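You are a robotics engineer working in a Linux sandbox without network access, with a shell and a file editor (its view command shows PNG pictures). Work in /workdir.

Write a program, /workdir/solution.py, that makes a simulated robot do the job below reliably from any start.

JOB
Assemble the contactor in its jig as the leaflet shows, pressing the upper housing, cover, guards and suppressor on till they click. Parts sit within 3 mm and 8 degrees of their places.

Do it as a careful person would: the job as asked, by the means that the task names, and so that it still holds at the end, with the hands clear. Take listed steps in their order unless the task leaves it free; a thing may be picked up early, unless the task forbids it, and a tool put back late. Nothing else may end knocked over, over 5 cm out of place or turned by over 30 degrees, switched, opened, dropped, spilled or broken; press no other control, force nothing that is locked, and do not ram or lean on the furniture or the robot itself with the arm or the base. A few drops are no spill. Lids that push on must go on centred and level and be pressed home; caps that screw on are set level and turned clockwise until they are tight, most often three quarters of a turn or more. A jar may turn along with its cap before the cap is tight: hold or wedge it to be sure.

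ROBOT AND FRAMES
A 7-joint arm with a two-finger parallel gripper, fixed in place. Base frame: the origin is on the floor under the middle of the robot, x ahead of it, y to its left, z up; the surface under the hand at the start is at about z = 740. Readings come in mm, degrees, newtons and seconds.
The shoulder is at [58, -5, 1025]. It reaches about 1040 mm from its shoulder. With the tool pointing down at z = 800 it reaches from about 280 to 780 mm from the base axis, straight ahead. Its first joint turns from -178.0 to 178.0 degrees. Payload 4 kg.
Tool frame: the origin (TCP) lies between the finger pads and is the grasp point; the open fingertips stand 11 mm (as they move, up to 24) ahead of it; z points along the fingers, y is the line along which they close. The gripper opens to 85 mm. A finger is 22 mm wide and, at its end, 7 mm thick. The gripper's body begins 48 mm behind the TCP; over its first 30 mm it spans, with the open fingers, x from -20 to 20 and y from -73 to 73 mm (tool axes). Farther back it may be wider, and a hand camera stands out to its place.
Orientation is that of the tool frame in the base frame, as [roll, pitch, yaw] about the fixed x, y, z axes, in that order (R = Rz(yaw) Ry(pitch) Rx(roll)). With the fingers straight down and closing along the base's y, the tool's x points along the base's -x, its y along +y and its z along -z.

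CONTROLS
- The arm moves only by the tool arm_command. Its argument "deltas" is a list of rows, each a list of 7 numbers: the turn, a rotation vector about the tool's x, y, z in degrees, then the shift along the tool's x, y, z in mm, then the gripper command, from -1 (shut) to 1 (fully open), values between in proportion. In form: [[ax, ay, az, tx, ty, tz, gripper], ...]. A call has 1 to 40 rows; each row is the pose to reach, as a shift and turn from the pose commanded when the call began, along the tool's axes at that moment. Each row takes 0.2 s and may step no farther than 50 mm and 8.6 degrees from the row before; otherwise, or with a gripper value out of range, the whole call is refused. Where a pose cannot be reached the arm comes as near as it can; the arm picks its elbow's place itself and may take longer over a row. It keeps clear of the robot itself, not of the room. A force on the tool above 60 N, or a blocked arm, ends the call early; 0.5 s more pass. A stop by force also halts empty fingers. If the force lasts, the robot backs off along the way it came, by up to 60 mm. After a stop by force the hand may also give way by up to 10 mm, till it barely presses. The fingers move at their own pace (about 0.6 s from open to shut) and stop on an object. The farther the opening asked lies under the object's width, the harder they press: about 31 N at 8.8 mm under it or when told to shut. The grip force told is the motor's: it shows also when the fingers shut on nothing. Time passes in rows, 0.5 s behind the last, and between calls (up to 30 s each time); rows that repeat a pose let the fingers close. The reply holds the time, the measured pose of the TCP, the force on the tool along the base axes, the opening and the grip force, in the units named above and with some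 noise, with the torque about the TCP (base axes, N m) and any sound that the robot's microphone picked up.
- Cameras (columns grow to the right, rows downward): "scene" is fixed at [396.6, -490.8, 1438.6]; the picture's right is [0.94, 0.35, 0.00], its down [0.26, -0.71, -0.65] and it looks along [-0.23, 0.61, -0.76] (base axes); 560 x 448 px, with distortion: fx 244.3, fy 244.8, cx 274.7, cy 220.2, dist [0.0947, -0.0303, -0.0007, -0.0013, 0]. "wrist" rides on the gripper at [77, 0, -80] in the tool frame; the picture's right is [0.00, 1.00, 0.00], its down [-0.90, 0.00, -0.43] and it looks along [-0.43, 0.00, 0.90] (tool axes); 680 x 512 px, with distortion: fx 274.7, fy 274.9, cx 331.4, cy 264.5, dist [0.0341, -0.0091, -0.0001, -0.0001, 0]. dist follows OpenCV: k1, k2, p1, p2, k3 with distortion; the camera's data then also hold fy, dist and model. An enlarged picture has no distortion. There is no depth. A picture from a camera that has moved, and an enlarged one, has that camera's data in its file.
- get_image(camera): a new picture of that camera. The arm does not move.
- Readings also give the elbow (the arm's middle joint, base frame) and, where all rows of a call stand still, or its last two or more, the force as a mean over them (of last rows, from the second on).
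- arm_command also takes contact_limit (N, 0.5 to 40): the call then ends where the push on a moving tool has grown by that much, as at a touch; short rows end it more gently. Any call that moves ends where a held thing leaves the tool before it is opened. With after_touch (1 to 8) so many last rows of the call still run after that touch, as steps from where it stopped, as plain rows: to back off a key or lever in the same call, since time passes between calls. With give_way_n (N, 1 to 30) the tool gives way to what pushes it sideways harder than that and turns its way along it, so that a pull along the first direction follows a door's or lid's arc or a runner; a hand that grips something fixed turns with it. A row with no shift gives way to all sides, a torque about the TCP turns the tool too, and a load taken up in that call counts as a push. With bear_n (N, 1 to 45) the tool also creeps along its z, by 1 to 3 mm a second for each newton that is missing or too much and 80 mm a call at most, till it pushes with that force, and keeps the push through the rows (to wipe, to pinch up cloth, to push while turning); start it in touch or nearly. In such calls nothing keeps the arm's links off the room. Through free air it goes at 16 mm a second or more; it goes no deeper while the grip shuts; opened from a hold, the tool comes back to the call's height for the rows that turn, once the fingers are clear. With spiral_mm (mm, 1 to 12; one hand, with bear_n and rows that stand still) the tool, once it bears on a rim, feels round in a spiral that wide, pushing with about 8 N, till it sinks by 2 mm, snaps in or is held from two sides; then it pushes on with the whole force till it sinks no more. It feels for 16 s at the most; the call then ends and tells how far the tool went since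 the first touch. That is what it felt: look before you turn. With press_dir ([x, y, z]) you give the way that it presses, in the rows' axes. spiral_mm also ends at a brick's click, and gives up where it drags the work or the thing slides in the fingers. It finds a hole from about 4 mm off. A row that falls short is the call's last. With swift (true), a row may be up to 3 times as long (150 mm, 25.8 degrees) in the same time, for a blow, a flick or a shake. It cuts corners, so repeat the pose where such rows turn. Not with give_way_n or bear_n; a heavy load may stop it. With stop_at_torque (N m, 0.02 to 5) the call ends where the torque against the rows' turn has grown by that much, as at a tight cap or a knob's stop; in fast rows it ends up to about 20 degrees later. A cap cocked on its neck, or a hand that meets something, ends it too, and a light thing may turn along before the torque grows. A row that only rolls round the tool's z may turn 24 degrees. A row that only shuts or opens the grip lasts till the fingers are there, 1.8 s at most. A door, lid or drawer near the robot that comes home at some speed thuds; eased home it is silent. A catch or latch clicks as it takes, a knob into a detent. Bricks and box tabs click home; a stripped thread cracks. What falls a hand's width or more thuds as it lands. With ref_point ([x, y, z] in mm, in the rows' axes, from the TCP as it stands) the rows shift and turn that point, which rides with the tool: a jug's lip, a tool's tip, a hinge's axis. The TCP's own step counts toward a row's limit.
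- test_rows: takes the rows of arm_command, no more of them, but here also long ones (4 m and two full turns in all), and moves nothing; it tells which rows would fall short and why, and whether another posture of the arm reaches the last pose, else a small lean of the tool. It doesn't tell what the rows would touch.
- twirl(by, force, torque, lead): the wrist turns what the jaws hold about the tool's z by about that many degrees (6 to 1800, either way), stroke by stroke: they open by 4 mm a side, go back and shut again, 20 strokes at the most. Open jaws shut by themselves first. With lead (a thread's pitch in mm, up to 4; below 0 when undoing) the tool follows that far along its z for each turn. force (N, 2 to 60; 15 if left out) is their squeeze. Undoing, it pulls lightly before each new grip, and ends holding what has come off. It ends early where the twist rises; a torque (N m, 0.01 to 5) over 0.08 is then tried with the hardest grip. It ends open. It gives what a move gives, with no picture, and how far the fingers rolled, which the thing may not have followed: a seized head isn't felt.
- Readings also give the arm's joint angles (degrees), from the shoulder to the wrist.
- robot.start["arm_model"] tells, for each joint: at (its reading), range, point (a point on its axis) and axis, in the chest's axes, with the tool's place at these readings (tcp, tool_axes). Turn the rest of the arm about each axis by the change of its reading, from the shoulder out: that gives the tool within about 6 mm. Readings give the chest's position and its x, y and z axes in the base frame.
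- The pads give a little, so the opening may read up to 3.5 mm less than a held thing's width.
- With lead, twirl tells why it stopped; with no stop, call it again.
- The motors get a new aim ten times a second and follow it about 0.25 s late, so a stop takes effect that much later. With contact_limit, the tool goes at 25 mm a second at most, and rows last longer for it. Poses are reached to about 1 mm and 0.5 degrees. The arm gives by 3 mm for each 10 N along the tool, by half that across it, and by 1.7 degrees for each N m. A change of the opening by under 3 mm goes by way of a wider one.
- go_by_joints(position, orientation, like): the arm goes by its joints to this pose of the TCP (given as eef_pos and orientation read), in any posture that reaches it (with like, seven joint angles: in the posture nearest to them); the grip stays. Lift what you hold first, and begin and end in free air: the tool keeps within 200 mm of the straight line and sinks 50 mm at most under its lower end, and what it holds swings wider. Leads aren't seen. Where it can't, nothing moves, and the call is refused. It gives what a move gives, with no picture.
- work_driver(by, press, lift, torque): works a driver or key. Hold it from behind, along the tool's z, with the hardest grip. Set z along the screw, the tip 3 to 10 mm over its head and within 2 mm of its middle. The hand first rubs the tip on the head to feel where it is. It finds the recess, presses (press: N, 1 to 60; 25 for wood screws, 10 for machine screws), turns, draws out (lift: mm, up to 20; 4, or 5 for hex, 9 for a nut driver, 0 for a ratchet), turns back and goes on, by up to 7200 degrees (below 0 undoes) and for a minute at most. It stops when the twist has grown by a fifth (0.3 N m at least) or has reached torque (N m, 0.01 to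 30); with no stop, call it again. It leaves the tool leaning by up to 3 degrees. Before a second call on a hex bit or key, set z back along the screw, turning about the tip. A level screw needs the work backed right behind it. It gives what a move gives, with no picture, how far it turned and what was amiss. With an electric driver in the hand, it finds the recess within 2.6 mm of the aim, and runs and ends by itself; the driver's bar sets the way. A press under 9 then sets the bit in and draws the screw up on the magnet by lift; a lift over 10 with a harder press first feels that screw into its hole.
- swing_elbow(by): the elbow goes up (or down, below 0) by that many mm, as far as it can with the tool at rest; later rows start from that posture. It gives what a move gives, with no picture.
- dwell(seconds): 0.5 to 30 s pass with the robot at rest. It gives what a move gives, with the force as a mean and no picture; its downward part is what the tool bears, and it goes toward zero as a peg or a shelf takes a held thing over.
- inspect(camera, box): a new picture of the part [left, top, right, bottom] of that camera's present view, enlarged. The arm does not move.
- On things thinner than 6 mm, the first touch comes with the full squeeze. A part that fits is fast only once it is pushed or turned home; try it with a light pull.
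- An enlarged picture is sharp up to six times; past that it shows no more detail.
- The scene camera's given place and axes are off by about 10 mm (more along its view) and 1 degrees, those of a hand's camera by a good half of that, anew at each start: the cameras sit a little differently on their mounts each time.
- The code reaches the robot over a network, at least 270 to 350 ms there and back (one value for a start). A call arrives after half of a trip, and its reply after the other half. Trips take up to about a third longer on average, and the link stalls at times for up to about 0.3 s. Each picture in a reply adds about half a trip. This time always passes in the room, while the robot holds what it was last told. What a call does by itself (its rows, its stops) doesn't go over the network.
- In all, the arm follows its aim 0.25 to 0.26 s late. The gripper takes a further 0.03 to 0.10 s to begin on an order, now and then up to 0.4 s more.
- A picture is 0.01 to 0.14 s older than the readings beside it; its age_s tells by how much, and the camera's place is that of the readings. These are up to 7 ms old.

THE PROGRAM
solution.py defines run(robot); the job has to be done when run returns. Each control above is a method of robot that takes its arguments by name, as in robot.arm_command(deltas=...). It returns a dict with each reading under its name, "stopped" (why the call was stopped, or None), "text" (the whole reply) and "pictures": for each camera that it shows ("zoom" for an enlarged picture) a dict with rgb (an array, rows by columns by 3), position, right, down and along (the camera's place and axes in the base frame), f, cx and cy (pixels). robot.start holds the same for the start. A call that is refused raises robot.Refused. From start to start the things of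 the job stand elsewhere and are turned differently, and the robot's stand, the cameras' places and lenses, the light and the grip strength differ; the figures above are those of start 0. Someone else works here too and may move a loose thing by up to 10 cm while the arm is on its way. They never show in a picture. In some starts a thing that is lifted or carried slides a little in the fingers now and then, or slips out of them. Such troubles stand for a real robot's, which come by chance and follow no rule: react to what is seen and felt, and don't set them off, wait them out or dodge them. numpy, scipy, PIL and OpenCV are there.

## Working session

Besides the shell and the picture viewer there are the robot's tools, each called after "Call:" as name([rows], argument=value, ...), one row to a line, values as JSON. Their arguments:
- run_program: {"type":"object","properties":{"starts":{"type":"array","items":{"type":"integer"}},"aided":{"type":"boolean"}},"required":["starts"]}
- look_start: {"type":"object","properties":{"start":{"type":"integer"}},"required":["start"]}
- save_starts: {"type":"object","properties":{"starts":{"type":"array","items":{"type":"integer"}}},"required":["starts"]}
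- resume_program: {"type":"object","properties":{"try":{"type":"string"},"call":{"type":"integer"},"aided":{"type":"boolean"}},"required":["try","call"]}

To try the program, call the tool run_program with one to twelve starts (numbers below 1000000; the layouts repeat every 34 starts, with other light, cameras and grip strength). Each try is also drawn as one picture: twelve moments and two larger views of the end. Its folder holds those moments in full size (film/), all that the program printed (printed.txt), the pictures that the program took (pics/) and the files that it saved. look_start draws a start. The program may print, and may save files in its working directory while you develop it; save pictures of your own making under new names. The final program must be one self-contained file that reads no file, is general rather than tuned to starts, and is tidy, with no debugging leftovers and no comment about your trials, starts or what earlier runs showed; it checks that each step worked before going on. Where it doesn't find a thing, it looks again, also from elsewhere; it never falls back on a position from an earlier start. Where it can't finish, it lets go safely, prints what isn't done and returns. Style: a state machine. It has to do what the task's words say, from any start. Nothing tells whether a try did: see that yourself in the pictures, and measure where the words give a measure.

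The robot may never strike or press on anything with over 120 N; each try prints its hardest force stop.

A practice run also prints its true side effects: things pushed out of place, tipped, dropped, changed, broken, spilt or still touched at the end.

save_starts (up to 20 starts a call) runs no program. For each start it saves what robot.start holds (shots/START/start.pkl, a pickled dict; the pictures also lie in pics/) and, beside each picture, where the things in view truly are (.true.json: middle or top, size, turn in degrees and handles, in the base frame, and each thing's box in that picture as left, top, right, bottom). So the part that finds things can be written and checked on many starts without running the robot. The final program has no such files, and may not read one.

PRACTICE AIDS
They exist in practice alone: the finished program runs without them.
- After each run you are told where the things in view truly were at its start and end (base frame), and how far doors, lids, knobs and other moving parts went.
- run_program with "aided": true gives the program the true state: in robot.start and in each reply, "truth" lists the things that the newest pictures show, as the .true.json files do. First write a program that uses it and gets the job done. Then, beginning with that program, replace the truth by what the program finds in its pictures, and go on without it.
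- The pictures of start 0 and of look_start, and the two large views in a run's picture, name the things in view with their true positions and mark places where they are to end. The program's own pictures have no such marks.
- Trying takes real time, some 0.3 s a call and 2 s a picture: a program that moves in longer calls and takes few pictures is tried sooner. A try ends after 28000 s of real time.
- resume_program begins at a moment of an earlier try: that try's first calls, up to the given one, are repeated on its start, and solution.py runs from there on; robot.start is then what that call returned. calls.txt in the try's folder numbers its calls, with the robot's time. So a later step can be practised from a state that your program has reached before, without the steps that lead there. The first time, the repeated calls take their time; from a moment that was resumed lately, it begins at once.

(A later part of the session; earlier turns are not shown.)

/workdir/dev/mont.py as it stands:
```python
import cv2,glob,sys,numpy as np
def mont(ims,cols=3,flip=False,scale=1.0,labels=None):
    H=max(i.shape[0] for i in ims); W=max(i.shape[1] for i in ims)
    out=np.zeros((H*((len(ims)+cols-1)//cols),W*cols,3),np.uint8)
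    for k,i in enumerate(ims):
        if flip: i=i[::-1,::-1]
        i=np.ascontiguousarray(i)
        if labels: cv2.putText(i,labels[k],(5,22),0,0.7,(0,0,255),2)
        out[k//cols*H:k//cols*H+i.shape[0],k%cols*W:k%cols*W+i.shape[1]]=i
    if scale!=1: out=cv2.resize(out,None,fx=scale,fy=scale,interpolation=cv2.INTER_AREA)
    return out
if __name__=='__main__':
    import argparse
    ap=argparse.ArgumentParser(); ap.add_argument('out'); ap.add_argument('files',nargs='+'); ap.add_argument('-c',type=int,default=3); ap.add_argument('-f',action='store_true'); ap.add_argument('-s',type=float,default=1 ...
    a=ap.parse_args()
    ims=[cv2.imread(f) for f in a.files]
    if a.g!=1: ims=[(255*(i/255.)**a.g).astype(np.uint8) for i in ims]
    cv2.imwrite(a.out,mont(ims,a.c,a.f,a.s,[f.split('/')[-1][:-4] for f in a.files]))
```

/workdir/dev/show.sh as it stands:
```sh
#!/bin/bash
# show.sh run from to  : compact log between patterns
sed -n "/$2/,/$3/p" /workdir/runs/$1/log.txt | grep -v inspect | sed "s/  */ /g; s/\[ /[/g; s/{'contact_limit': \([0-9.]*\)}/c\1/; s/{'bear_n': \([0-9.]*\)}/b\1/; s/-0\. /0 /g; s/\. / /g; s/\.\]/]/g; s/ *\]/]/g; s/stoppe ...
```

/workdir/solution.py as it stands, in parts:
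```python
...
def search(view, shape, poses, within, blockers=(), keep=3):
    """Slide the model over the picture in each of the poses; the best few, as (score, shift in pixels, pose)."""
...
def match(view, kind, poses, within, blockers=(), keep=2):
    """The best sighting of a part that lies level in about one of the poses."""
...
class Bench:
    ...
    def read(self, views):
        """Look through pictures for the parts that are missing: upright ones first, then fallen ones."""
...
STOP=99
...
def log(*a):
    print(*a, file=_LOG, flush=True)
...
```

Call:
run_program(starts=[0,1,5,7,10,2], aided=true)

```text
start 0: the program ran to its end; ended at 1166 s after 528 calls; force stops 0; side effects: none; picture: runs/022_start0/film.png
truly, at the start (base frame, mm): lower housing middle [681.0, 383.0, 763.0], turned -169.0 degrees; magnet core middle [575.0, 402.0, 755.0], turned 48.0 degrees; copper coil middle [459.0, 169.0, 751.0], turned 175.0 degrees; return spring middle [442.0, 103.0, 747.0], turned 30.0 degrees; contact carrier middle [534.0, 324.0, 757.0], turned -13.0 degrees; brass terminal middle [349.0, 69.0, 748.0], turned 99.0 degrees; brass terminal middle [429.0, -124.0, 748.0], turned 33.0 degrees; brass terminal middle [599.0, -40.0, 748.0], turned 5.0 degrees; brass terminal middle [644.0, -17.0, 748.0], turned 52.0 degrees; brass terminal middle [697.0, 110.0, 748.0], turned 106.0 degrees; brass terminal middle [553.0, -175.0, 748.0], turned 49.0 degrees; contact bridge middle [502.0, 196.0, 751.0], turned 82.0 degrees; contact bridge middle [352.0, 161.0, 751.0], turned 45.0 degrees; contact bridge middle [666.0, 134.0, 744.0], turned 102.0 degrees; upper housing middle [447.0, 288.0, 758.0], turned 86.0 degrees; arc cover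 middle [659.0, 279.0, 755.0], turned -132.0 degrees
truly, at the end (base frame, mm): lower housing middle [595.0, 173.0, 773.0], turned -90.0 degrees; brass terminal middle [595.0, 200.0, 819.0], turned 91.0 degrees; brass terminal middle [595.0, 146.0, 819.0], turned -90.0 degrees; brass terminal middle [611.0, 200.0, 819.0], turned 90.0 degrees; brass terminal middle [611.0, 146.0, 819.0], turned -90.0 degrees; brass terminal middle [580.0, 200.0, 819.0], turned 90.0 degrees; brass terminal middle [580.0, 146.0, 819.0], turned -89.0 degrees; upper housing middle [595.0, 173.0, 804.0], turned 90.0 degrees; arc cover middle [595.0, 173.0, 831.0], turned -90.0 degrees; finger guard middle [595.0, 208.0, 826.0], turned 91.0 degrees; finger guard middle [595.0, 138.0, 826.0], turned 91.0 degrees; surge suppressor middle [595.0, 173.0, 851.0], turned -90.0 degrees; leaflet middle [874.0, 195.0, 873.0], turned -90.0 degrees
The contactor is assembled.
dev: 19 seated, 528 calls, 1655s

start 1: the program ran to its end; ended at 1083 s after 491 calls; force stops 0; side effects: none; picture: runs/022_start1/film.png
truly, at the start (base frame, mm): lower housing middle [665.0, 61.0, 763.0], turned -90.0 degrees; magnet core middle [583.0, 10.0, 755.0], turned 179.0 degrees; copper coil middle [558.0, -254.0, 751.0], turned 56.0 degrees; return spring middle [647.0, 154.0, 747.0], turned 175.0 degrees; contact carrier middle [652.0, -63.0, 757.0], turned 9.0 degrees; brass terminal middle [537.0, -352.0, 748.0], turned -171.0 degrees; brass terminal middle [711.0, -392.0, 748.0], turned -88.0 degrees; brass terminal middle [536.0, -146.0, 748.0], turned 53.0 degrees; brass terminal middle [601.0, -489.0, 748.0], turned 1.0 degrees; brass terminal middle [485.0, -292.0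, 748.0], turned -42.0 degrees; brass terminal middle [570.0, -29.0, 748.0], turned -170.0 degrees; contact bridge middle [478.0, -362.0, 751.0], turned 170.0 degrees; contact bridge middle [636.0, -370.0, 751.0], turned 110.0 degrees; contact bridge middle [606.0, -318.0, 751.0], turned -140.0 degrees; upper housing middle [458.0, -58.0, 758.0], turned 88.0 degrees; arc cover middle [728.0, -291.0, 755.0], turned -177.0 degrees
truly, at the end (base frame, mm): lower housing middle [646.0, -177.0, 773.0], turned -90.0 degrees; brass terminal middle [631.0, -205.0, 819.0], turned -90.0 degrees; brass terminal middle [660.0, -204.0, 819.0], turned -90.0 degrees; brass terminal middle [645.0, -150.0, 819.0], turned 90.0 degrees; brass terminal middle [646.0, -204.0, 819.0], turned -91.0 degrees; brass terminal middle [631.0, -150.0, 819.0], turned 91.0 degrees; brass terminal middle [661.0, -150.0, 819.0], turned 90.0 degrees; upper housing middle [646.0, -177.0, 804.0], turned 90.0 degrees; arc cover middle [646.0, -177.0, 831.0], turned -90.0 degrees; finger guard middle [646.0, -142.0, 826.0], turned -90.0 degrees; finger guard middle [645.0, -213.0, 826.0], turned 90.0 degrees; surge suppressor middle [646.0, -177.0, 851.0], turned 90.0 degrees; leaflet middle [932.0, -177.0, 873.0], turned -90.0 degrees
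The contactor is assembled.
dev: 19 seated, 491 calls, 1658s

start 5: the program ran to its end; ended at 1176 s after 545 calls; force stops 0; side effects: none; picture: runs/022_start5/film.png
truly, at the start (base frame, mm): lower housing middle [652.0, 234.0, 763.0], turned -54.0 degrees; magnet core middle [476.0, 279.0, 755.0], turned 107.0 degrees; copper coil middle [316.0, 69.0, 751.0], turned 123.0 degrees; return spring middle [490.0, -79.0, 747.0], turned 116.0 degrees; contact carrier middle [522.0, 117.0, 757.0], turned -54.0 degrees; brass terminal middle [597.0, 86.0, 748.0], turned 13.0 degrees; brass terminal middle [356.0, -178.0, 748.0], turned -13.0 degrees; brass terminal middle [742.0, -340.0, 748.0], turned 34.0 degrees; brass terminal middle [669.0, -327.0, 748.0], turned 86.0 degrees; brass terminal middle [612.0, -217.0, 748.0], turned 4.0 degrees; brass terminal middle [729.0, -215.0, 748.0], turned 178.0 degrees; contact bridge middle [496.0, 28.0, 751.0], turned -77.0 degrees; contact bridge middle [657.0, -147.0, 751.0], turned -41.0 degrees; contact bridge middle [698.0, -269.0, 751.0], turned -152.0 degrees; upper housing middle [676.0, 90.0, 758.0], turned 116.0 degrees; arc cover middle [539.0, -169.0, 755.0], turned 74.0 degrees
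truly, at the end (base frame, mm): lower housing middle [595.0, -27.0, 773.0], turned -90.0 degrees; brass terminal middle [581.0, 0.0, 819.0], turned 90.0 degrees; brass terminal middle [611.0, 0.0, 819.0], turned 90.0 degrees; brass terminal middle [596.0, -54.0, 819.0], turned -90.0 degrees; brass terminal middle [610.0, -55.0, 819.0], turned -90.0 degrees; brass terminal middle [595.0, -1.0, 819.0], turned 90.0 degrees; brass terminal middle [580.0, -54.0, 819.0], turned -90.0 degrees; upper housing middle [595.0, -27.0, 804.0], turned 90.0 degrees; arc cover middle [595.0, -27.0, 831.0], turned 90.0 degrees; finger guard middle [595.0, -62.0, 826.0], turned -90.0 degrees; finger guard middle [595.0, 8.0, 826.0], turned 90.0 degrees; surge suppressor middle [595.0, -27.0, 851.0], turned -90.0 degrees; leaflet middle [881.0, -36.0, 873.0], turned -90.0 degrees
The contactor is assembled.
dev: 19 seated, 545 calls, 1790s

start 7: the program ran to its end; ended at 459 s after 200 calls; force stops 0; side effects: none; picture: runs/022_start7/film.png
truly, at the start (base frame, mm): lower housing middle [533.0, 372.0, 763.0], turned 89.0 degrees; magnet core middle [494.0, 261.0, 755.0], turned 31.0 degrees; copper coil middle [487.0, 172.0, 751.0], turned 135.0 degrees; return spring middle [725.0, 318.0, 747.0], turned -155.0 degrees; contact carrier middle [642.0, 299.0, 757.0], turned -121.0 degrees; brass terminal middle [365.0, 13.0, 748.0], turned -159.0 degrees; brass terminal middle [474.0, -131.0, 748.0], turned -8.0 degrees; brass terminal middle [489.0, -253.0, 748.0], turned -102.0 degrees; brass terminal middle [660.0, -215.0, 748.0], turned -1.0 degrees; brass terminal middle [788.0, -214.0, 748.0], turned 163.0 degrees; brass terminal middle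 [644.0, 218.0, 748.0], turned -31.0 degrees; contact bridge middle [530.0, 4.0, 744.0], turned -34.0 degrees; contact bridge middle [647.0, -136.0, 751.0], turned -111.0 degrees; contact bridge middle [689.0, -90.0, 751.0], turned 20.0 degrees; upper housing middle [436.0, 67.0, 758.0], turned -96.0 degrees; arc cover middle [716.0, 192.0, 755.0], turned -86.0 degrees
truly, at the end (base frame, mm): lower housing middle [595.0, 74.0, 773.0], turned 90.0 degrees; magnet core middle [596.0, 74.0, 769.0], turned 90.0 degrees; copper coil middle [596.0, 74.0, 775.0], turned -90.0 degrees; return spring middle [596.0, 73.0, 790.0], turned -91.0 degrees; contact carrier middle [596.0, 73.0, 805.0], turned -90.0 degrees; brass terminal middle [365.0, 13.0, 748.0], turned -159.0 degrees; brass terminal middle [474.0, -131.0, 748.0], turned -8.0 degrees; brass terminal middle [489.0, -253.0, 748.0], turned -102.0 degrees; brass terminal middle [660.0, -215.0, 748.0], turned -1.0 degrees; brass terminal middle [788.0, -214.0, 748.0], turned 163.0 degrees; brass terminal middle [644.0, 218.0, 748.0], turned -31.0 degrees; contact bridge middle [528.0, 1.0, 744.0], turned -29.0 degrees; contact bridge middle [647.0, -136.0, 751.0], turned -111.0 degrees; contact bridge middle [689.0, -90.0, 751.0], turned 20.0 degrees; upper housing middle [512.0, 47.0, 771.0], turned -94.0 degrees; arc cover middle [716.0, 192.0, 755.0], turned -86.0 degrees
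dev: 5 seated, 200 calls, 951s

start 10: the program ran to its end; ended at 1205 s after 537 calls; force stops 0; side effects: none; picture: runs/022_start10/film.png
truly, at the start (base frame, mm): lower housing middle [659.0, 251.0, 763.0], turned 171.0 degrees; magnet core middle [342.0, 250.0, 755.0], turned -162.0 degrees; copper coil middle [582.0, 154.0, 751.0], turned 102.0 degrees; contact carrier middle [755.0, 188.0, 757.0], turned -25.0 degrees; brass terminal middle [498.0, 26.0, 748.0], turned -100.0 degrees; brass terminal middle [738.0, -39.0, 748.0], turned 38.0 degrees; brass terminal middle [603.0, -133.0, 748.0], turned -117.0 degrees; brass terminal middle [416.0, 72.0, 748.0], turned -54.0 degrees; brass terminal middle [446.0, -34.0, 748.0], turned -64.0 degrees; brass terminal middle [727.0, -153.0, 748.0], turned -68.0 degrees; contact bridge middle [641.0, -40.0, 751.0], turned 13.0 degrees; contact bridge middle [501.0, -29.0, 751.0], turned 25.0 degrees; contact bridge middle [799.0, -222.0, 751.0], turned -25.0 degrees; upper housing middle [508.0, 361.0, 758.0], turned -22.0 degrees; arc cover middle [870.0, -235.0, 755.0], turned 129.0 degrees; finger guard middle [718.0, -207.0, 749.0], turned 82.0 degrees
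truly, at the end (base frame, mm): lower housing middle [645.0, 73.0, 773.0], turned 90.0 degrees; brass terminal middle [646.0, 46.0, 819.0], turned -90.0 degrees; brass terminal middle [661.0, 100.0, 819.0], turned 90.0 degrees; brass terminal middle [631.0, 46.0, 819.0], turned -90.0 degrees; brass terminal middle [661.0, 46.0, 819.0], turned -90.0 degrees; brass terminal middle [631.0, 100.0, 819.0], turned 90.0 degrees; brass terminal middle [646.0, 100.0, 819.0], turned 90.0 degrees; upper housing middle [645.0, 73.0, 804.0], turned 90.0 degrees; arc cover middle [645.0, 73.0, 831.0], turned -90.0 degrees; finger guard middle [645.0, 38.0, 826.0], turned -90.0 degrees; finger guard middle [645.0, 108.0, 826.0], turned -90.0 degrees; surge suppressor middle [645.0, 73.0, 851.0], turned 90.0 degrees; leaflet middle [932.0, 73.0, 873.0], turned -90.0 degrees
The contactor is assembled.
dev: 19 seated, 537 calls, 1980s

start 2: the program ran to its end; ended at 1109 s after 516 calls; force stops 0; side effects: none; picture: runs/022_start2/film.png
truly, at the start (base frame, mm): lower housing middle [509.0, 275.0, 763.0], turned -58.0 degrees; magnet core middle [605.0, 499.0, 755.0], turned -10.0 degrees; copper coil middle [663.0, 234.0, 751.0], turned 80.0 degrees; return spring middle [582.0, 394.0, 747.0], turned -119.0 degrees; contact carrier middle [690.0, 309.0, 757.0], turned 42.0 degrees; brass terminal middle [511.0, -218.0, 748.0], turned 28.0 degrees; brass terminal middle [514.0, 9.0, 748.0], turned 11.0 degrees; brass terminal middle [779.0, -122.0, 748.0], turned 118.0 degrees; brass terminal middle [705.0, -86.0, 748.0], turned 70.0 degrees; brass terminal middle [701.0, 20.0, 748.0], turned 106.0 degrees; brass terminal middle [601.0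, -201.0, 748.0], turned -140.0 degrees; contact bridge middle [432.0, 48.0, 751.0], turned 6.0 degrees; contact bridge middle [632.0, -36.0, 751.0], turned -137.0 degrees; contact bridge middle [663.0, 65.0, 751.0], turned 33.0 degrees; upper housing middle [478.0, 142.0, 758.0], turned -121.0 degrees; arc cover middle [291.0, -102.0, 755.0], turned -176.0 degrees
truly, at the end (base frame, mm): lower housing middle [596.0, 123.0, 773.0], turned -90.0 degrees; brass terminal middle [611.0, 96.0, 819.0], turned -90.0 degrees; brass terminal middle [610.0, 150.0, 819.0], turned 91.0 degrees; brass terminal middle [596.0, 96.0, 819.0], turned -89.0 degrees; brass terminal middle [581.0, 95.0, 819.0], turned -90.0 degrees; brass terminal middle [595.0, 150.0, 819.0], turned 90.0 degrees; brass terminal middle [580.0, 150.0, 819.0], turned 90.0 degrees; upper housing middle [596.0, 123.0, 804.0], turned -90.0 degrees; arc cover middle [596.0, 123.0, 831.0], turned -89.0 degrees; finger guard middle [596.0, 88.0, 826.0], turned 90.0 degrees; finger guard middle [595.0, 158.0, 826.0], turned -90.0 degrees; surge suppressor middle [596.0, 123.0, 851.0], turned -90.0 degrees; leaflet middle [882.0, 123.0, 873.0], turned -90.0 degrees
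The contactor is assembled.
dev: 19 seated, 516 calls, 1819s
```

```bash
cd /workdir && cp solution.py dev/good_022.py && cat > dev/summ.py <<'E'
import sys,re,glob
# one line per run: per part: states beyond the nominal ones, final height, scores
for pat in sys.argv[1:]:
  for d in sorted(glob.glob(f'/workdir/runs/{pat}*'),key=lambda d:int(d.split('start')[-1])):
    L=open(d+'/log.txt').read().split('\n'); out=[]; cur=None; h=None; ev=[]; sc=[]
    for l in L:
        m=re.match(r'== (\w+) step (\w+) ?([a-z ]*) \(',l)
        if m:
            st=m.group(1)
            if st=='RELEASE': ev.append('h%s'%h)
            elif st not in('CHOOSE','MEASURE','PICK','AIM','INSERT','CHECK','PRESS','FIND_JIG','CALIBRATE'): ev.append(st)
            continue
        m=re.search(r'part \[\s*(\S+)\s+(\S+)\s+(\S+)\s*\]',l)
        if m: h='%.1f'%float(m.group(3))
        if 'spiral_mm' in l: ev.append('spiral')
        elif "'bear_n'" in l and "'bear_n': 2}" not in l: ev.append('b'+re.search(r"'bear_n': (\d+)",l).group(1))
        if 'heard' in l: ev.append(re.search(r'heard: ([^|]*)',l).group(1).strip())
        if 'stopped' in l and 'as much as was asked' not in l: ev.append('STOP(%s)'%l.split('stopped')[1][:50])
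        if l.startswith('relocated'): sc.append(re.search(r' (\d\.\d\d) ',l).group(1)[1:])
        if l.startswith('held'):
            s=[float(x) for x in re.search(r'slid \[([^\]]*)\]',l).group(1).split()]; r=[float(x) for x in re.search(r'\] \[([^\]]*)\]',l).group(1).split()]
            sc.append('H'+re.search(r'grade (\S+)',l).group(1)[1:])
            if max(map(abs,s))>1 or max(map(abs,r))>3: ev.append('SLID%s/%.0f'%([round(x,1) for x in s],max(r,key=abs)))
        if l.startswith('seated'):
            m=re.match(r'seated ([a-z ]+) (\S+)',l); out.append('%s[%s S%s] %s'%(m.group(1)[:4],' '.join(sc),m.group(2)[1:],' '.join(ev))); ev=[]; sc=[]
    print('##',d.split('/')[-1],'; '.join(out),'|| left:',' '.join(sc),' '.join(ev))
E
python dev/summ.py 022
```

```text
## 022_start0 lowe[.28 .76 H.70 S.73] SURVEY SEEK h0.0; core[.64 H.67 S.68] h1.2; coil[.72 H.74 S.82] h0.3; spri[.93 H.00 S.99] h1.4; carr[.67 .67 H.76 S.76] STOP( in row 9: the held thing left the tool; the comma) RECOVER SEEK h0.7; uppe[.69 H.79 S.73] b10 snap h-0.4; term[.77 H.83 S.78] h0.1; term[.79 H.80 S.74] h-0.4; term[.74 H.72 S.75] h2.8; term[.71 H.69 S.73] h0.2; term[.80 H.85 S.75] h-0.1; term[.82 H.86 S.77] h2.5; brid[.74 H.63 S.77] h0.2; brid[.74 H.76 S.70] h-0.1; brid[.78 H.73 .75 H.76 .76 H.74 S.72] PUT_DOWN PUT_DOWN h-0.9; cove[.79 H.79 S.83] snap h0.7; guar[.83 H.80 S.80] snap h0.1; guar[.80 H.84 S.86] snap h-0.3; supp[.79 H.76 S.77] snap h0.7 || left:  FINISH
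## 022_start1 lowe[.63 H.64 S.68] SURVEY h0.9; core[.66 H.67 S.70] h1.0; coil[.64 H.67 S.77] h0.9; spri[.84 H.92 S.88] h0.8; carr[.72 H.69 S.75] h0.6; uppe[.65 .80 H.77 S.79] b10 snap h-1.3; term[.66 H.66 S.72] h0.4; term[.78 H.75 S.70] h0.1; term[.71 H.66 S.73] h2.7; term[.65 H.62 S.69] h-0.1; term[.80 H.81 S.66] h-0.3; term[.74 H.68 S.72] h0.2; brid[.69 H.65 S.78] h-0.1; brid[.70 H.69 S.64] h1.0; brid[.70 H.74 S.67] h-0.0; cove[.74 H.77 S.81] snap h0.1; guar[.79 H.78 S.78] snap h0.4; guar[.79 .81 H.81 .73 H.74 S.69] PUT_DOWN snap h0.5; supp[.78 H.72 S.75] snap h0.2 || left:  FINISH
## 022_start2 lowe[.67 .67 H.62 S.67] SURVEY b10 h-1.2; core[.64 H.56 S.69] h0.9; coil[.69 H.70 S.79] h0.8; spri[.90 H.98 S.97] h0.6; carr[.74 H.76 S.72] h0.8; uppe[.70 H.75 S.67] b10 snap h-0.4; term[.75 H.78 S.76] h-0.1; term[.03 .68 H.75 S.73] SEEK h0.2; term[.76 H.70 S.73] h3.2; term[.78 H.60 S.71] h-0.2; term[.78 H.80 S.69] h0.1; term[.75 .78 .73 .68 H.78 S.75] thud STOP( in row 17: the held thing left the tool; the comm) RECOVER SEEK h2.6; brid[.71 H.57 S.77] h-0.1; brid[.72 H.68 S.68] h0.2; brid[.73 H.65 S.70] h-0.3; cove[.79 H.81 S.76] snap h-0.0; guar[.80 H.79 S.78] snap h0.1; guar[.79 H.83 S.85] snap h0.2; supp[.77 H.76 S.76] snap h-0.2 || left:  FINISH
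## 022_start5 lowe[.67 H.70 S.71] SURVEY h1.1; core[.68 H.69 S.77] h0.5; coil[.70 H.72 S.82] h0.7; spri[.84 H.00 S.93] h1.3; carr[.71 .65 H.77 S.75] STOP( in row 7: the held thing left the tool; the comma) RECOVER SEEK SLID[1.4, 0.3, 0.0]/-2 h0.7; uppe[.80 H.83 S.83] b10 snap h-0.3; term[.78 H.77 S.78] h-0.0; term[.77 H.70 S.74] h0.2; term[.78 H.67 S.75] h2.8; term[.70 H.65 S.73] h0.2; term[.83 H.84 S.70] SLID[0.5, 0.2, 1.1]/-1 h0.3; term[.75 .79 H.81 S.74] h2.1; brid[.75 H.68 S.80] h0.6; brid[.73 H.63 S.76] h-0.1; brid[.72 H.72 S.73] h-0.5; cove[.77 H.79 S.83] snap h0.4; guar[.83 H.79 S.79] snap h0.2; guar[.83 .80 .76 H.73 .84 H.80 .79 H.76 S.71] STOP( in row 10: the held thing left the tool; the comm) RECOVER SEEK PUT_DOWN PUT_DOWN b10 snap h-0.3; supp[.79 H.77 S.77] SLID[0.1, 0.1, 2.2]/3 snap h-0.2 || left:  FINISH
## 022_start7 lowe[.58 H.64 S.66] SURVEY SLID[0.2, -0.1, 2.8]/0 h0.8; core[.58 H.62 S.62] SLID[0.3, -0.1, 4.5]/-0 h-0.1; coil[.65 H.66 S.77] h0.4; spri[.84 H.99 S.87] SLID[0.3, -0.1, 0.0]/-3 b10 h0.7; carr[.71 H.68 S.73] h0.3 || left: .61 .46 .55 .49 .48 thud STOP( in row 7: the held thing left the tool; the comma) RECOVER SEEK SEEK SEEK SEEK SEEK
## 022_start10 lowe[.60 H.66 S.68] SURVEY h0.4; core[.46 .46 .42 .65 H.64 S.65] SEEK SEEK SEEK h0.9; coil[.69 H.71 S.81] h0.1; spri[.88 H.98 S.94] h0.7; carr[.69 H.72 S.77] h0.7; uppe[.69 H.74 S.69] b10 snap h-0.4; term[.68 H.65 S.70] b10 h0.2; term[.76 H.77 S.71] h0.2; term[.76 H.83 S.73] h3.1; term[.73 H.77 S.75] b10 h0.6; term[.73 H.79 S.71] b10 h-0.2; term[.73 H.73 S.72] h2.5; brid[.71 H.57 S.72] h0.5; brid[.69 H.74 S.68] h-0.0; brid[.81 H.63 .69 H.74 S.68] PUT_DOWN h-0.1; cove[.72 .76 .73 .76 H.76 .76 H.78 S.78] PUT_DOWN snap h0.8; guar[.72 H.82 S.84] snap h0.3; guar[.80 H.77 S.81] snap h0.6; supp[.82 H.72 S.74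] snap h0.5 || left:  FINISH
```

```bash
cd /workdir && dev/show.sh 022_start7 'CHOOSE step 5' 'XXXX' 200 | head -60
```

```text
== CHOOSE step 5 upper housing (802s)
== MEASURE step 5 upper housing (803s)
 164 t363 arm13 [6.27 -158.58 77.15] r[179.9 0 174.6] F [-1.1, -0.2, -0.4] w 68.5 g0 
relocated upper housing 0.61 [436.18 67.08 739.32] r[0 0.1 84.3] moved [-0.89 -0.48 -0.34] truth-est [-0.2 -0.13 0.68] yaw -0.3 tilt 0
== PICK step 5 upper housing (809s)
plan close y w54 ahead [0 0 -1] cam [1 0 -0] tip [0 0 18.2] open 68 final True gap 0.0 cost 2.6
 167 t366 arm1 [6.27 -158.38 77.15] r[180 0 174.4] F [0.2, 0.2, 0.2] w 68.5 g0 
 168 t370 arm13 c4 [5.47 -159.07 54.75] r[-179.8 0.4 174.4] F [0.08, 0.02, -0.01] w 68.5 g0 
 169 t373 arm11 c4 [5.87 -159.18 38.15] r[180 0 173.9] F [0.1, 0.04, 0.26] w 68.5 g0 
 170 t374 arm1 [5.87 -159.08 38.45] r[180 -0.1 173.9] F [-0.1, 0.1, -0.07] w 54.0 g44 
 171 t376 arm5 part [-4.88 158 -21.14] r[0.2 0.2 -6.4] F [0.15, 0.02, -0.32] w 54.0 g45 
== AIM step 5 upper housing (824s)
 172 t378 arm8 part [-3.75 69.41 57.48] r[0.6 0.1 -2.7] F [1.1, 0.7, -0.2] w 0.0 g29 heard: thud | stopped in row 7: the held thing left the tool; the commanded pose is now the measured one
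== RECOVER step 5 upper housing (828s)
== SEEK step 5 upper housing (830s)
 174 t384 arm14 [0.94 -130.96 288.75] r[-180 -9.4 89.9] F [-0.3, 0.0, -0.4] w 84.8 g0 
read 12s leaflet [-2.56 190.39 0] r[0 0 0]
 upper housing 1 0.66[511,48 r2]
 terminal 6 0.70[788,-213 r0] 0.65[644,217 r0] 0.52[529,4 r3] 0.44[474,-132 r1] 0.41[489,-252 r0]
 bridge 3 0.64[647,-136 r0] 0.61[688,-90 r0] 0.50[363,10 r1] 0.35[658,-213 r1]
 cover 1 0.66[715,192 r0]
 guard 2 0.75[737,-145 r0] 0.74[669,102 r0]
 suppressor 1 0.68[673,-42 r0]
== CHOOSE step 5 upper housing (848s)
== MEASURE step 5 upper housing (848s)
 177 t399 arm6 [21.96 -79.42 112.65] r[180 0 96.2] F [0.3, 0.3, 0.8] w 84.8 g0 
relocated upper housing 0.46 [533.57 54.88 775.7] r[0 -71.6 3.4] moved [5.26 4.95 14.75] truth-est [-4.53 -6.88 -10.39] yaw 82.6 tilt 88
== SEEK step 5 upper housing (861s)
 180 t404 arm6 [20.71 -141.11 290.65] r[-179.8 -9.6 89.9] F [0.0, -0.1, 0.0] w 84.8 g0 
read 12s leaflet [-2.56 190.39 0] r[0 0 0]
 upper housing 1 0.71[511,48 r2]
 terminal 6 0.70[788,-213 r0] 0.65[644,217 r0] 0.60[365,12 r0] 0.52[528,3 r3] 0.44[474,-131 r0] 0.41[489,-252 r0] 0.32[486,-121 r3]
 bridge 3 0.64[647,-136 r0] 0.61[688,-90 r0] 0.35[658,-213 r1]
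 cover 1 0.66[715,192 r0]
 guard 2 0.75[737,-145 r0] 0.74[669,102 r0]
 suppressor 1 0.68[673,-42 r0]
== CHOOSE step 5 upper housing (878s)
== MEASURE step 5 upper housing (878s)
 183 t419 arm6 [22.56 -79.72 111.05] r[179.8 0.1 95.9] F [-0.5, -0.7, -0.4] w 84.8 g0 
relocated upper housing 0.55 [530.33 55.79 775.63] r[0 -71.5 -7.9] moved [2.23 9.41 14.7] truth-est [-1.42 -11.15 -10.33] yaw -86.1 tilt 88
== SEEK step 5 upper housing (890s)
 186 t424 arm6 [20.9 -146.01 290.45] r[-179.9 -9.9 90.3] F [-0.2, -0.6, -0.6] w 84.8 g0 
read 7s leaflet [-2.56 190.39 0] r[0 0 0]
 upper housing 1 0.71[511,48 r2]
 terminal 6 0.70[788,-213 r0] 0.65[644,217 r0] 0.59[365,13 r0] 0.53[528,3 r3] 0.42[473,-130 r0] 0.41[489,-252 r0] 0.34[485,-120 r3]
 bridge 3 0.64[647,-136 r0] 0.61[688,-90 r0] 0.35[658,-213 r1]
 cover 1 0.66[715,192 r0]
 guard 2 0.75[737,-145 r0] 0.74[669,102 r0]
 suppressor 1 0.68[673,-42 r0]
== CHOOSE step 5 upper housing (903s)
== MEASURE step 5 upper housing (903s)
 189 t436 arm6 [19.76 -81.41 111.25] r[-179.8 0.4 96.1] F [0.3, -0.2, 0.7] w 84.8 g0 
relocated upper housing 0.49 [531.45 42.14 775.69] r[0 -71.6 -16.1] moved [4.01 -1.99 14.77] truth-est [-3.04 0.12 -10.39] yaw -77.9 tilt 88
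== SEEK step 5 upper housing (914s)
 192 t440 arm6 [23.5 -145.22 290.35] r[179.8 -9.6 90.2] F [-0.1, -0.1, -1.7] w 84.8 g0 
read 7s leaflet [-2.56 190.39 0] r[0 0 0]
 upper housing 1 0.70[511,49 r2]
 terminal 6 0.70[788,-213 r0] 0.65[644,217 r0] 0.59[365,13 r0] 0.53[528,3 r3] 0.44[473,-130 r0] 0.41[489,-252 r0]
 bridge 3 0.64[647,-136 r0] 0.61[688,-90 r0] 0.35[658,-213 r1]
 cover 1 0.66[715,192 r0]
```

```bash
cd /workdir && for s in 0 2 5; do grep -B2 -A22 "held thing left" runs/022_start$s/log.txt | grep -E "left the|relocated" | sed 's/  */ /g' | cut -c1-150; done; echo; dev/show.sh 022_start10 'CHOOSE step 1 ' 'PICK step 1' 170 | grep -E "reloc|core|arm"; dev/show.sh 022_start7 'calibrated' 'CHOOSE step 2' 170 | grep -vE "^ [0-9]+ t[0-9]+ arm[0-9]+ \[" | head -60
```

```text
 162 t372 arm15 part [90.78 36.25 24.3 ] r[-0. 0.1 46.2] F [0.6, -0.5, 0.3] w 0.0 g25 stopped in row 9: the held thing left the tool; the commanded po
relocated carrier 0.67 [531.55 325.58 740.3 ] r[ 0.1 -0. 165.4] moved [0.33 0.72 0.07] truth-est [-0.56 -0.6 0.2 ] yaw 0.6 tilt 0
 329 t718 arm20 part [ 74.08 -28.51 32.47] r[-0.1 0.2 29.1] F [-1.1, 3.0, 0.6] w 0.0 g17 heard: thud | stopped in row 17: the held thing left the tool
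relocated terminal 0.73 [554.62 -56.68 739.81] r[ -0.1 -0.1 -32.2] moved [ 0.34 0.65 -0.1 ] truth-est [-0.62 -0.34 -0.31] yaw -0.8 tilt 0
relocated terminal 0.68 [554.21 -56.57 739.66] r[ -0.1 -0.1 -32.5] moved [-0.42 0.11 -0.14] truth-est [-0.2 -0.45 -0.16] yaw -0.5 tilt 0
 149 t344 arm9 part [70.4 33.98 23.93] r[ 0.1 -0.3 17.4] F [-0.3, 0.2, 1.6] w 0.1 g30 stopped in row 7: the held thing left the tool; the commanded po
relocated carrier 0.65 [551.01 123.53 746.32] r[ 50.7 0.1 -76.7] moved [-0.76 -0.62 -0.04] truth-est [ 0.42 0.42 -0.77] yaw -0.3 tilt 48
 457 t982 arm11 part [-95.58 3.74 21.33] r[-0.2 -0.3 21.1] F [0.2, 0.3, -0.1] w 0.1 g30 stopped in row 10: the held thing left the tool; the commanded
relocated guard 0.80 [ 574.71 -200.19 749.68] r[-159.1 -89.8 -55.2] moved [-0.63 -0.3 -0.05] truth none
relocated guard 0.76 [ 575.04 -200.28 749.75] r[-157. -89.8 -57.3] moved [ 0.33 -0.08 0.07] truth none

== CHOOSE step 1 core (577s)
== MEASURE step 1 core (577s)
 77 t177 arm11 [-320.4 -146.54 145.28] r[179.9 0 131.2] F [1.4, -0.2, -0.3] w 84.8 g0 
relocated core 0.46 [487.16 370.67 748.6] r[-90 0 157.3] moved [-0.07 -16.41 -7.03] truth-est [-139.37 -106.83 6.4] yaw 40.7 tilt 0
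== SEEK step 1 core (583s)
 80 t182 arm8 [-301.94 -225.12 287.68] r[179.8 -9.6 90] F [0.2, 0.6, -0.2] w 84.8 g0 
 core 1 0.49[864,-239 r2] 0.48[358,260 r2] 0.46[729,-190 r3] 0.45[823,-9 r3] 0.45[860,-212 r2] 0.45[653,289 r3] 0.43[340,234 r2] 0.41[652,202 r3] 0.39[574,45 r3] 0.37[519
== CHOOSE step 1 core (600s)
== MEASURE step 1 core (600s)
 83 t200 arm22 [298.06 193.91 108.48] r[-179.9 -24.7 73.6] F [0.3, 0.1, 0.2] w 84.8 g0 
relocated core 0.46 [870.01 -243.09 766.6] r[-178.4 -90 129.6] moved [-4.39 8.1 -0.02] truth-est [-518.13 481.8 -11.6] yaw 68.4 tilt 0
== SEEK step 1 core (616s)
 86 t204 arm6 [311.52 109.82 274.08] r[-179.7 -19.8 90.1] F [-0.4, 0.4, 0.5] w 84.8 g0 
 core 1 0.48[358,260 r2] 0.45[823,-9 r3] 0.45[653,289 r3] 0.44[830,-79 r3] 0.43[340,234 r2] 0.41[652,202 r3] 0.39[574,45 r3] 0.37[519,393 r2] 0.37[823,189 r3] 0.32[713,22
== CHOOSE step 1 core (636s)
== MEASURE step 1 core (636s)
 89 t220 arm19 [-196.4 -284.85 113.78] r[179.7 0.3 130.7] F [-1.2, -0.2, 1.2] w 84.8 g0 
relocated core 0.42 [348.07 252.72 770.65] r[-179.9 0 17.5] moved [-10.21 -8.18 -10.97] truth-est [-6.06 -2.73 -0.65] yaw 0.5 tilt 0
== SEEK step 1 core (655s)
 92 t226 arm8 [-188.95 -347.34 288.08] r[-179.7 -10 90.1] F [-1.5, 0.0, -0.2] w 84.8 g0 
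 core 1 0.60[342,249 r0] 0.45[823,-9 r3] 0.45[653,289 r3] 0.45[237,277 r0] 0.44[830,-79 r3] 0.41[652,202 r3] 0.40[237,355 r0] 0.40[237,453 r0] 0.40[237,96 r0] 0.39[574,45
== CHOOSE step 1 core (662s)
== MEASURE step 1 core (664s)
 95 t232 arm6 [-176.99 -304.03 81.48] r[180 0.4 106.9] F [0.4, 0.0, 0.1] w 29.8 g0 
relocated core 0.65 [342.36 249.68 740.37] r[0 0.1 17.7] moved [0.37 0.52 -0.24] truth-est [-0.38 0.32 -0.37] yaw 0.3 tilt 0
== PICK step 1 core (672s)
calibrated ('[73.89 1.16 -80.71] r[-25.3 0.2 89.3]', '[595.05 73.37 739.64] r[0 0 -89.8]', '0.26') from [598.12 76.72 743.63] r[0 0 -90.4]
calibrated ('[73.86 1.15 -80.74] r[-25.3 0.2 89.3]', '[595.06 73.36 739.65] r[0 0 -89.9]', '0.27') from [595.05 73.37 739.64] r[0 0 -89.8]
== SURVEY step 0 lower housing (79s)
read 353s leaflet [-2.56 190.39 0] r[0 0 0]
 lower housing 1 0.70[532,372 r0]
 core 1 0.50[494,260 r0] 0.47[717,224 r3] 0.45[441,121 r2] 0.43[515,277 r2] 0.42[773,178 r3] 0.41[773,-113 r3] 0.41[779,-69 r3] 0.38[535,428 r0] 0.37[503,230 r3] 0.34[402
 coil 1 0.60[487,171 r0]
 spring 1 0.69[725,317 r0]
 carrier 1 0.58[642,298 r0]
 upper housing 1 0.64[437,67 r0]
 terminal 6 0.71[474,-131 r0] 0.70[788,-213 r0] 0.65[644,217 r0] 0.48[364,13 r0] 0.41[489,-252 r0]
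 bridge 3 0.64[647,-136 r0] 0.61[688,-90 r0] 0.52[530,5 r2] 0.35[658,-213 r1]
 cover 1 0.66[715,192 r0]
 guard 2 0.75[737,-145 r0] 0.74[669,102 r0]
 suppressor 1 0.68[673,-42 r0]
== CHOOSE step 0 lower housing (479s)
== MEASURE step 0 lower housing (479s)
relocated lower housing 0.58 [532.19 372.64 739.7] r[-0.1 0.1 89.8] moved [-0.25 -0.01 0.09] truth-est [0.85 -0.69 0.3] yaw -0.8 tilt 0
== PICK step 0 lower housing (514s)
plan close x w68 ahead [0 0 -1] cam [0 -1 -0] tip [0 0 38.28] open 82 final True gap 0.0 cost 2.8
 61 t142 arm12 c4 [-299.89 -62.11 61.25] r[179.4 -0.2 90.1] F [-0.04, 0.49, -0.24] w 81.9 g0 
 62 t144 arm6 c4 [-298.89 -62.02 54.55] r[-179.9 -0.1 89.6] F [0.07, 0.07, 0.09] w 81.9 g0 
 64 t148 arm5 part [-299.29 -61.93 15.45] r[-0.1 -0.1 179.6] F [0.27, -0.19, -0.38] w 68.0 g45 
== AIM step 0 lower housing (523s)
 65 t151 arm11 part [-1.43 -2.38 19.05] r[-0.2 -0.2 179.7] F [0.0, 0.1, 0.5] w 68.0 g45 
held True slid [0.17 -0.08 2.82] [0.03 0.42 0.05] grade 0.64 (was 0.52) truth-est [0.48 0.2 -0.57] yaw -0.3 tilt 0
host moved [0 0 0] r[0 0 0] seat [0 0 10] r[0 0 0]
== INSERT step 0 lower housing (533s)
 68 t155 arm3 part [-0.83 0.37 16.02] r[-0.2 0.2 -179.9] F [0.36, 0.24, -0.6] w 68.0 g45 
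 69 t156 arm3 part [-0.23 -0.43 15.82] r[0.2 -0.1 179.6] F [0.16, 0.07, -0.43] w 68.0 g45 
 70 t158 arm4 c4 part [-0.23 -0.43 12.42] r[0.2 -0.1 -179.9] F [0.07, -0.03, -0.94] w 68.0 g45 
 71 t160 arm9 c5 part [0.27 -0.23 0.82] r[0 0 -179.8] F [-0.99, 0.28, 3.25] w 68.0 g45 
== RELEASE step 0 lower housing (545s)
 74 t166 arm12 c2.5 [0.26 0.34 85.25] r[-180 0.4 90.3] F [-0.04, -0.07, 0.08] w 74.0 g0 
== CHECK step 0 lower housing (551s)
seated lower housing 0.66 off [0.2 0.05 0.23] r[-0.2 -0.1 -179.6] in jig [0.2 0.05 10.23] r[-0.2 -0.1 -179.6] truth-est [-0.03 -0.13 0.12] yaw -0.5 tilt 0
== CHOOSE step 1 core (556s)
== MEASURE step 1 core (556s)
relocated core 0.58 [494.18 260.81 739.47] r[0 0 31.1] moved [-0.33 -0.13 -0.18] truth-est [-0.19 0.19 0.53] yaw -0.1 tilt 0
== PICK step 1 core (562s)
plan close y w16 ahead [0 0 -1] cam [1 0 -0] tip [0 0 17.02] open 30 final True gap 0.0 cost 2.5
 82 t180 arm15 c4 [-188.29 -100.09 55.75] r[-180 0.2 121.2] F [-0.27, 0.05, 0.05] w 29.4 g0 
 83 t183 arm10 c4 [-187.59 -100.09 41.35] r[180 0.2 120.7] F [0.27, 0.17, -0.05] w 29.4 g0 
 85 t186 arm5 part [187.87 99.25 11.94] r[0 0.1 -59.7] F [-0.22, -0.27, -1.33] w 16.1 g44 
== AIM step 1 core (572s)
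 86 t189 arm12 part [1.52 -0.81 53.58] r[-0.1 -0.2 0] F [-0.3, -0.2, -2.5] w 16.1 g45 
held True slid [0.28 -0.11 4.45] [-0.1 -0.08 0.05] grade 0.62 (was 0.34) truth-est [-0.25 0.28 0.48] yaw -0.5 tilt 0
host moved [0.06 0.09 0.01] r[0 0 -0.1] seat [0.15 -0.05 13.24] r[-0.2 -0.1 -179.7]
== INSERT step 1 core (579s)
 89 t193 arm3 part [0.81 -0.16 48.63] r[0.1 0.3 0] F [0.08, 0.1, -1.62] w 16.1 g45 
 90 t194 arm3 part [0.23 -0.69 49.03] r[-0.2 -0.1 0] F [-0.04, 0.22, -1.39] w 16.1 g45 
 91 t196 arm4 c4 part [0.86 -0.18 45.54] r[0.3 -0.4 0] F [0.3, -0.37, -1.46] w 16.1 g45 
 92 t197 arm3 part [-0.29 0.54 44.84] r[0.2 0.3 0] F [0.2, -0.17, -1.27] w 16.1 g44 
 93 t199 arm3 part [-0.08 -1.08 45.23] r[-0.2 -0.1 0] F [0.32, -0.01, -1.32] w 16.1 g45 
 94 t200 arm3 part [0.43 -0.08 44.84] r[-0.2 -0.1 0] F [0.24, -0.33, -1.39] w 16.1 g44 
 95 t206 arm26 c5 part [0.19 -0.16 -0.07] r[-0.1 0.1 0] F [-0.86, 0.07, 2.69] w 16.1 g45 
== RELEASE step 1 core (602s)
 98 t214 arm19 c2.5 [-0.64 0.04 92.85] r[-180 0.4 -179.6] F [0.28, -0.37, -0.07] w 22.3 g0 
== CHECK step 1 core (612s)
seated core 0.62 off [0.38 -0.32 0.05] r[-0.1 0.1 -0.1] in jig [-0.24 0.27 13.29] r[-0.2 0 -179.8] truth-est [-0.26 0.4 1.06] yaw -0.3 tilt 0
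```

```bash
cd /workdir && ls runs/022_start10/o00[5-9]*measure* runs/022_start10/o01[01]*measure*; ls runs/022_start7/o01[6-9]*; python dev/mont.py /tmp/m.png $(ls runs/022_start10/o00[7-9]*measure* | head -3) runs/022_start7/o0176_survey.jpg runs/022_start7/o0179_measure.jpg runs/022_start7/o0185_measure.jpg -c 3 -s 0.8
```

```text
runs/022_start10/o0059_measure.jpg
runs/022_start10/o0079_measure.jpg
runs/022_start10/o0085_measure.jpg
runs/022_start10/o0091_measure.jpg
runs/022_start10/o0097_measure.jpg
runs/022_start10/o0119_measure.jpg
runs/022_start7/o0166_measure.jpg
runs/022_start7/o0176_survey.jpg
runs/022_start7/o0179_measure.jpg
runs/022_start7/o0182_survey.jpg
runs/022_start7/o0185_measure.jpg
runs/022_start7/o0188_survey.jpg
runs/022_start7/o0191_measure.jpg
runs/022_start7/o0194_survey.jpg
runs/022_start7/o0197_measure.jpg
```

View /tmp/m.png

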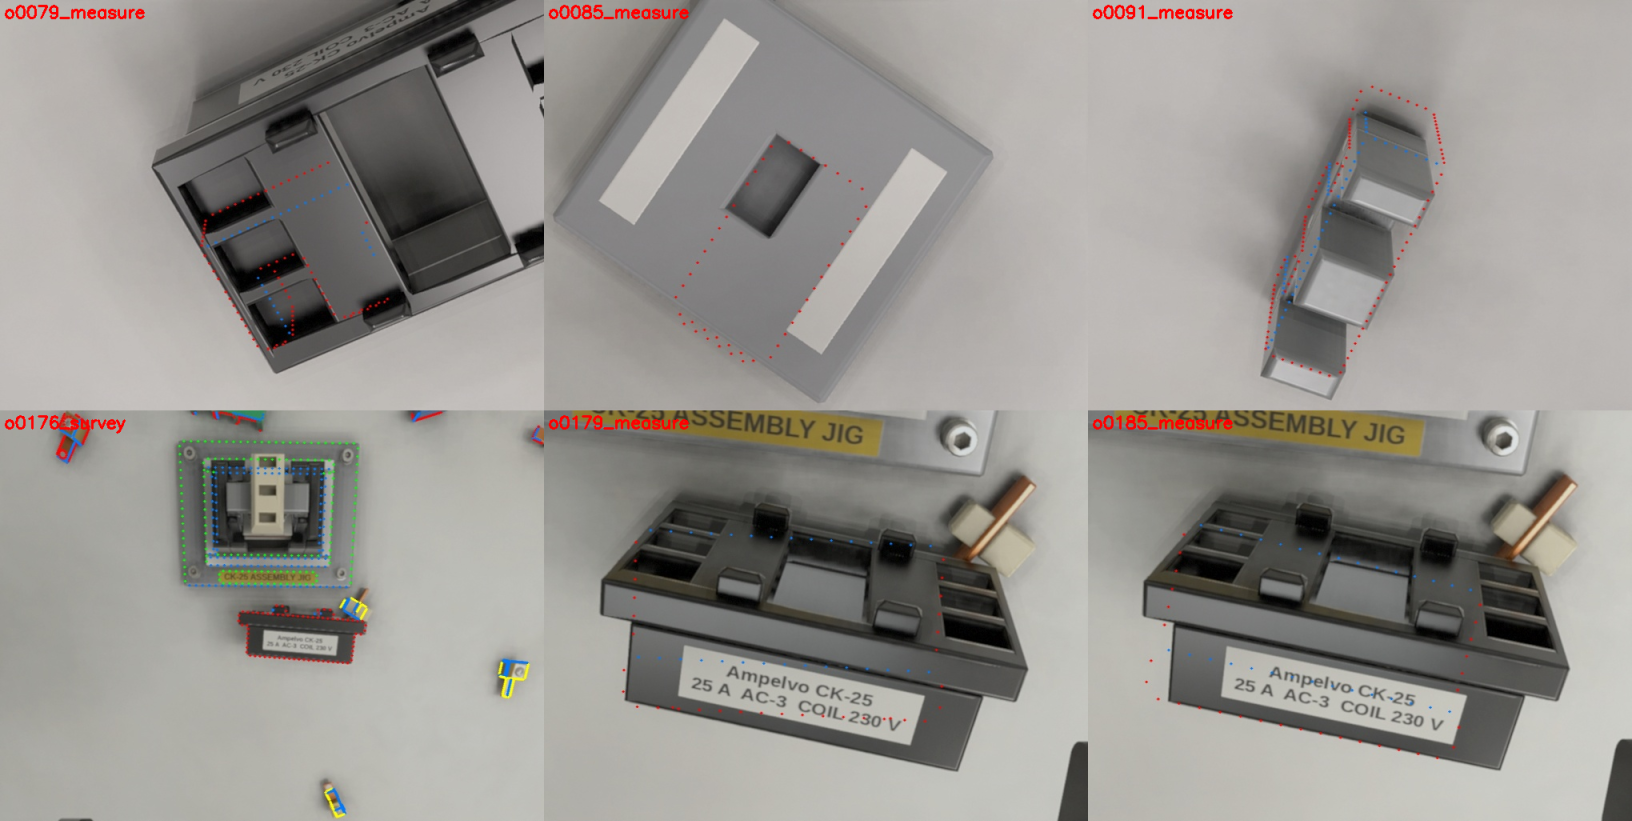

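```bash
cd /workdir && for s in 0 1 2 5 10; do echo "# $s"; sed -n '/^read/,/CHOOSE/p' runs/022_start$s/log.txt | head -12 | cut -c1-130 | tr '\n' ';' | sed 's/  */ /g; s/ r0//g'; echo; done; python dev/mont.py /tmp/m.png $(ls runs/022_start10/o00[2-5]*survey* | head -9) -c 3 -s 0.8
```

```text
# 0
read 133s leaflet [-17.17 185.33 0. ] r[0. 0. 0.]; lower housing 1 0.79[680,383]; core 1 0.66[574,401] 0.37[695,420] 0.36[484,308] 0.36[814,414] 0.33[676,308] 0.33[774,267] 0.33[765,34] 0.; coil 1 0.79[458,168]; spring 1 0.77[445,101]; carrier 1 0.73[534,323]; upper housing 1 0.60[449,288]; terminal 6 0.76[552,-174] 0.76[644,-17] 0.74[697,110] 0.71[599,-39] 0.69[349,68] 0.60[430,-124]; bridge 3 0.81[501,195] 0.78[352,160] 0.66[667,134 r2]; cover 1 0.73[659,279]; guard 2 0.86[699,-86] 0.82[729,-161]; suppressor 1 0.82[519,-2];
# 1
read 265s leaflet [ -3.1 190.47 0. ] r[0. 0. 0.]; lower housing 1 0.65[665,60]; core 1 0.56[583,10] 0.33[670,109]; coil 1 0.69[558,-254]; spring 1 0.70[645,154]; carrier 1 0.67[652,-62]; upper housing 1 0.63[455,-56 r3] 0.31[477,-21 r1]; terminal 6 0.72[535,-145] 0.70[537,-352] 0.70[712,-391] 0.66[570,-29] 0.64[485,-292] 0.61[601,-488]; bridge 3 0.67[477,-361] 0.65[635,-369] 0.63[605,-318]; cover 1 0.66[728,-291]; guard 2 0.74[743,-113] 0.71[664,-514]; suppressor 1 0.71[733,-39];
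# 2
read 325s leaflet [ -1.43 190.57 0. ] r[0. 0. 0.]; lower housing 1 0.55[510,277]; core 1 0.64[605,498] 0.42[482,252] 0.39[535,239] 0.35[504,188] 0.34[773,220] 0.32[738,262] 0.31[715,222]; coil 1 0.67[662,232]; spring 1 0.74[582,393]; carrier 1 0.70[689,308]; upper housing 1 0.75[478,141]; terminal 6 0.75[514,8] 0.73[705,-86] 0.72[778,-122] 0.67[700,19] 0.64[601,-201] 0.52[511,-218]; bridge 3 0.69[432,47] 0.65[662,64] 0.61[631,-36]; cover 1 0.72[290,-101] 0.36[771,-13] 0.31[427,158]; guard 2 0.77[734,238] 0.75[335,42]; suppressor 1 0.80[369,180];
# 5
read 249s leaflet [ 3.51 189.18 0. ] r[0. 0. 0.]; lower housing 1 0.74[650,234]; core 1 0.69[475,279] 0.36[703,122] 0.35[706,48] 0.35[623,212] 0.34[680,256]; coil 1 0.67[316,69]; spring 1 0.87[490,-79]; carrier 1 0.75[521,117]; upper housing 1 0.81[676,90]; terminal 6 0.79[742,-339] 0.73[612,-216] 0.71[729,-214] 0.68[596,86] 0.67[356,-177] 0.54[669,-326]; bridge 3 0.82[496,28] 0.80[698,-269] 0.58[657,-146]; cover 1 0.76[538,-169] 0.36[764,-178] 0.31[770,60]; guard 2 0.84[584,-363] 0.83[379,-322]; suppressor 1 0.80[418,-238];
# 10
read 382s leaflet [ -2.42 190.53 0. ] r[0. 0. 0.]; lower housing 1 0.58[658,252]; core 1 0.55[481,373] 0.49[864,-239 r2] 0.48[556,340 r3] 0.48[343,255 r2] 0.46[729,-190 r3] 0.45[823,-9 r3] 0.45[860,-212 r2]; coil 1 0.72[582,154]; spring 1 0.65[779,320]; carrier 1 0.64[754,187]; upper housing 1 0.49[517,362 r1]; terminal 6 0.73[416,72] 0.72[727,-152] 0.72[603,-133] 0.71[498,26] 0.66[445,-33] 0.62[738,-39]; bridge 3 0.79[798,-222] 0.67[501,-29] 0.60[641,-40]; cover 1 0.37[649,-1 r3] 0.36[815,-62] 0.35[615,150 r1] 0.30[729,208 r2]; guard 2 0.81[551,36] 0.80[717,-206]; suppressor 1 0.75[805,-10];
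```

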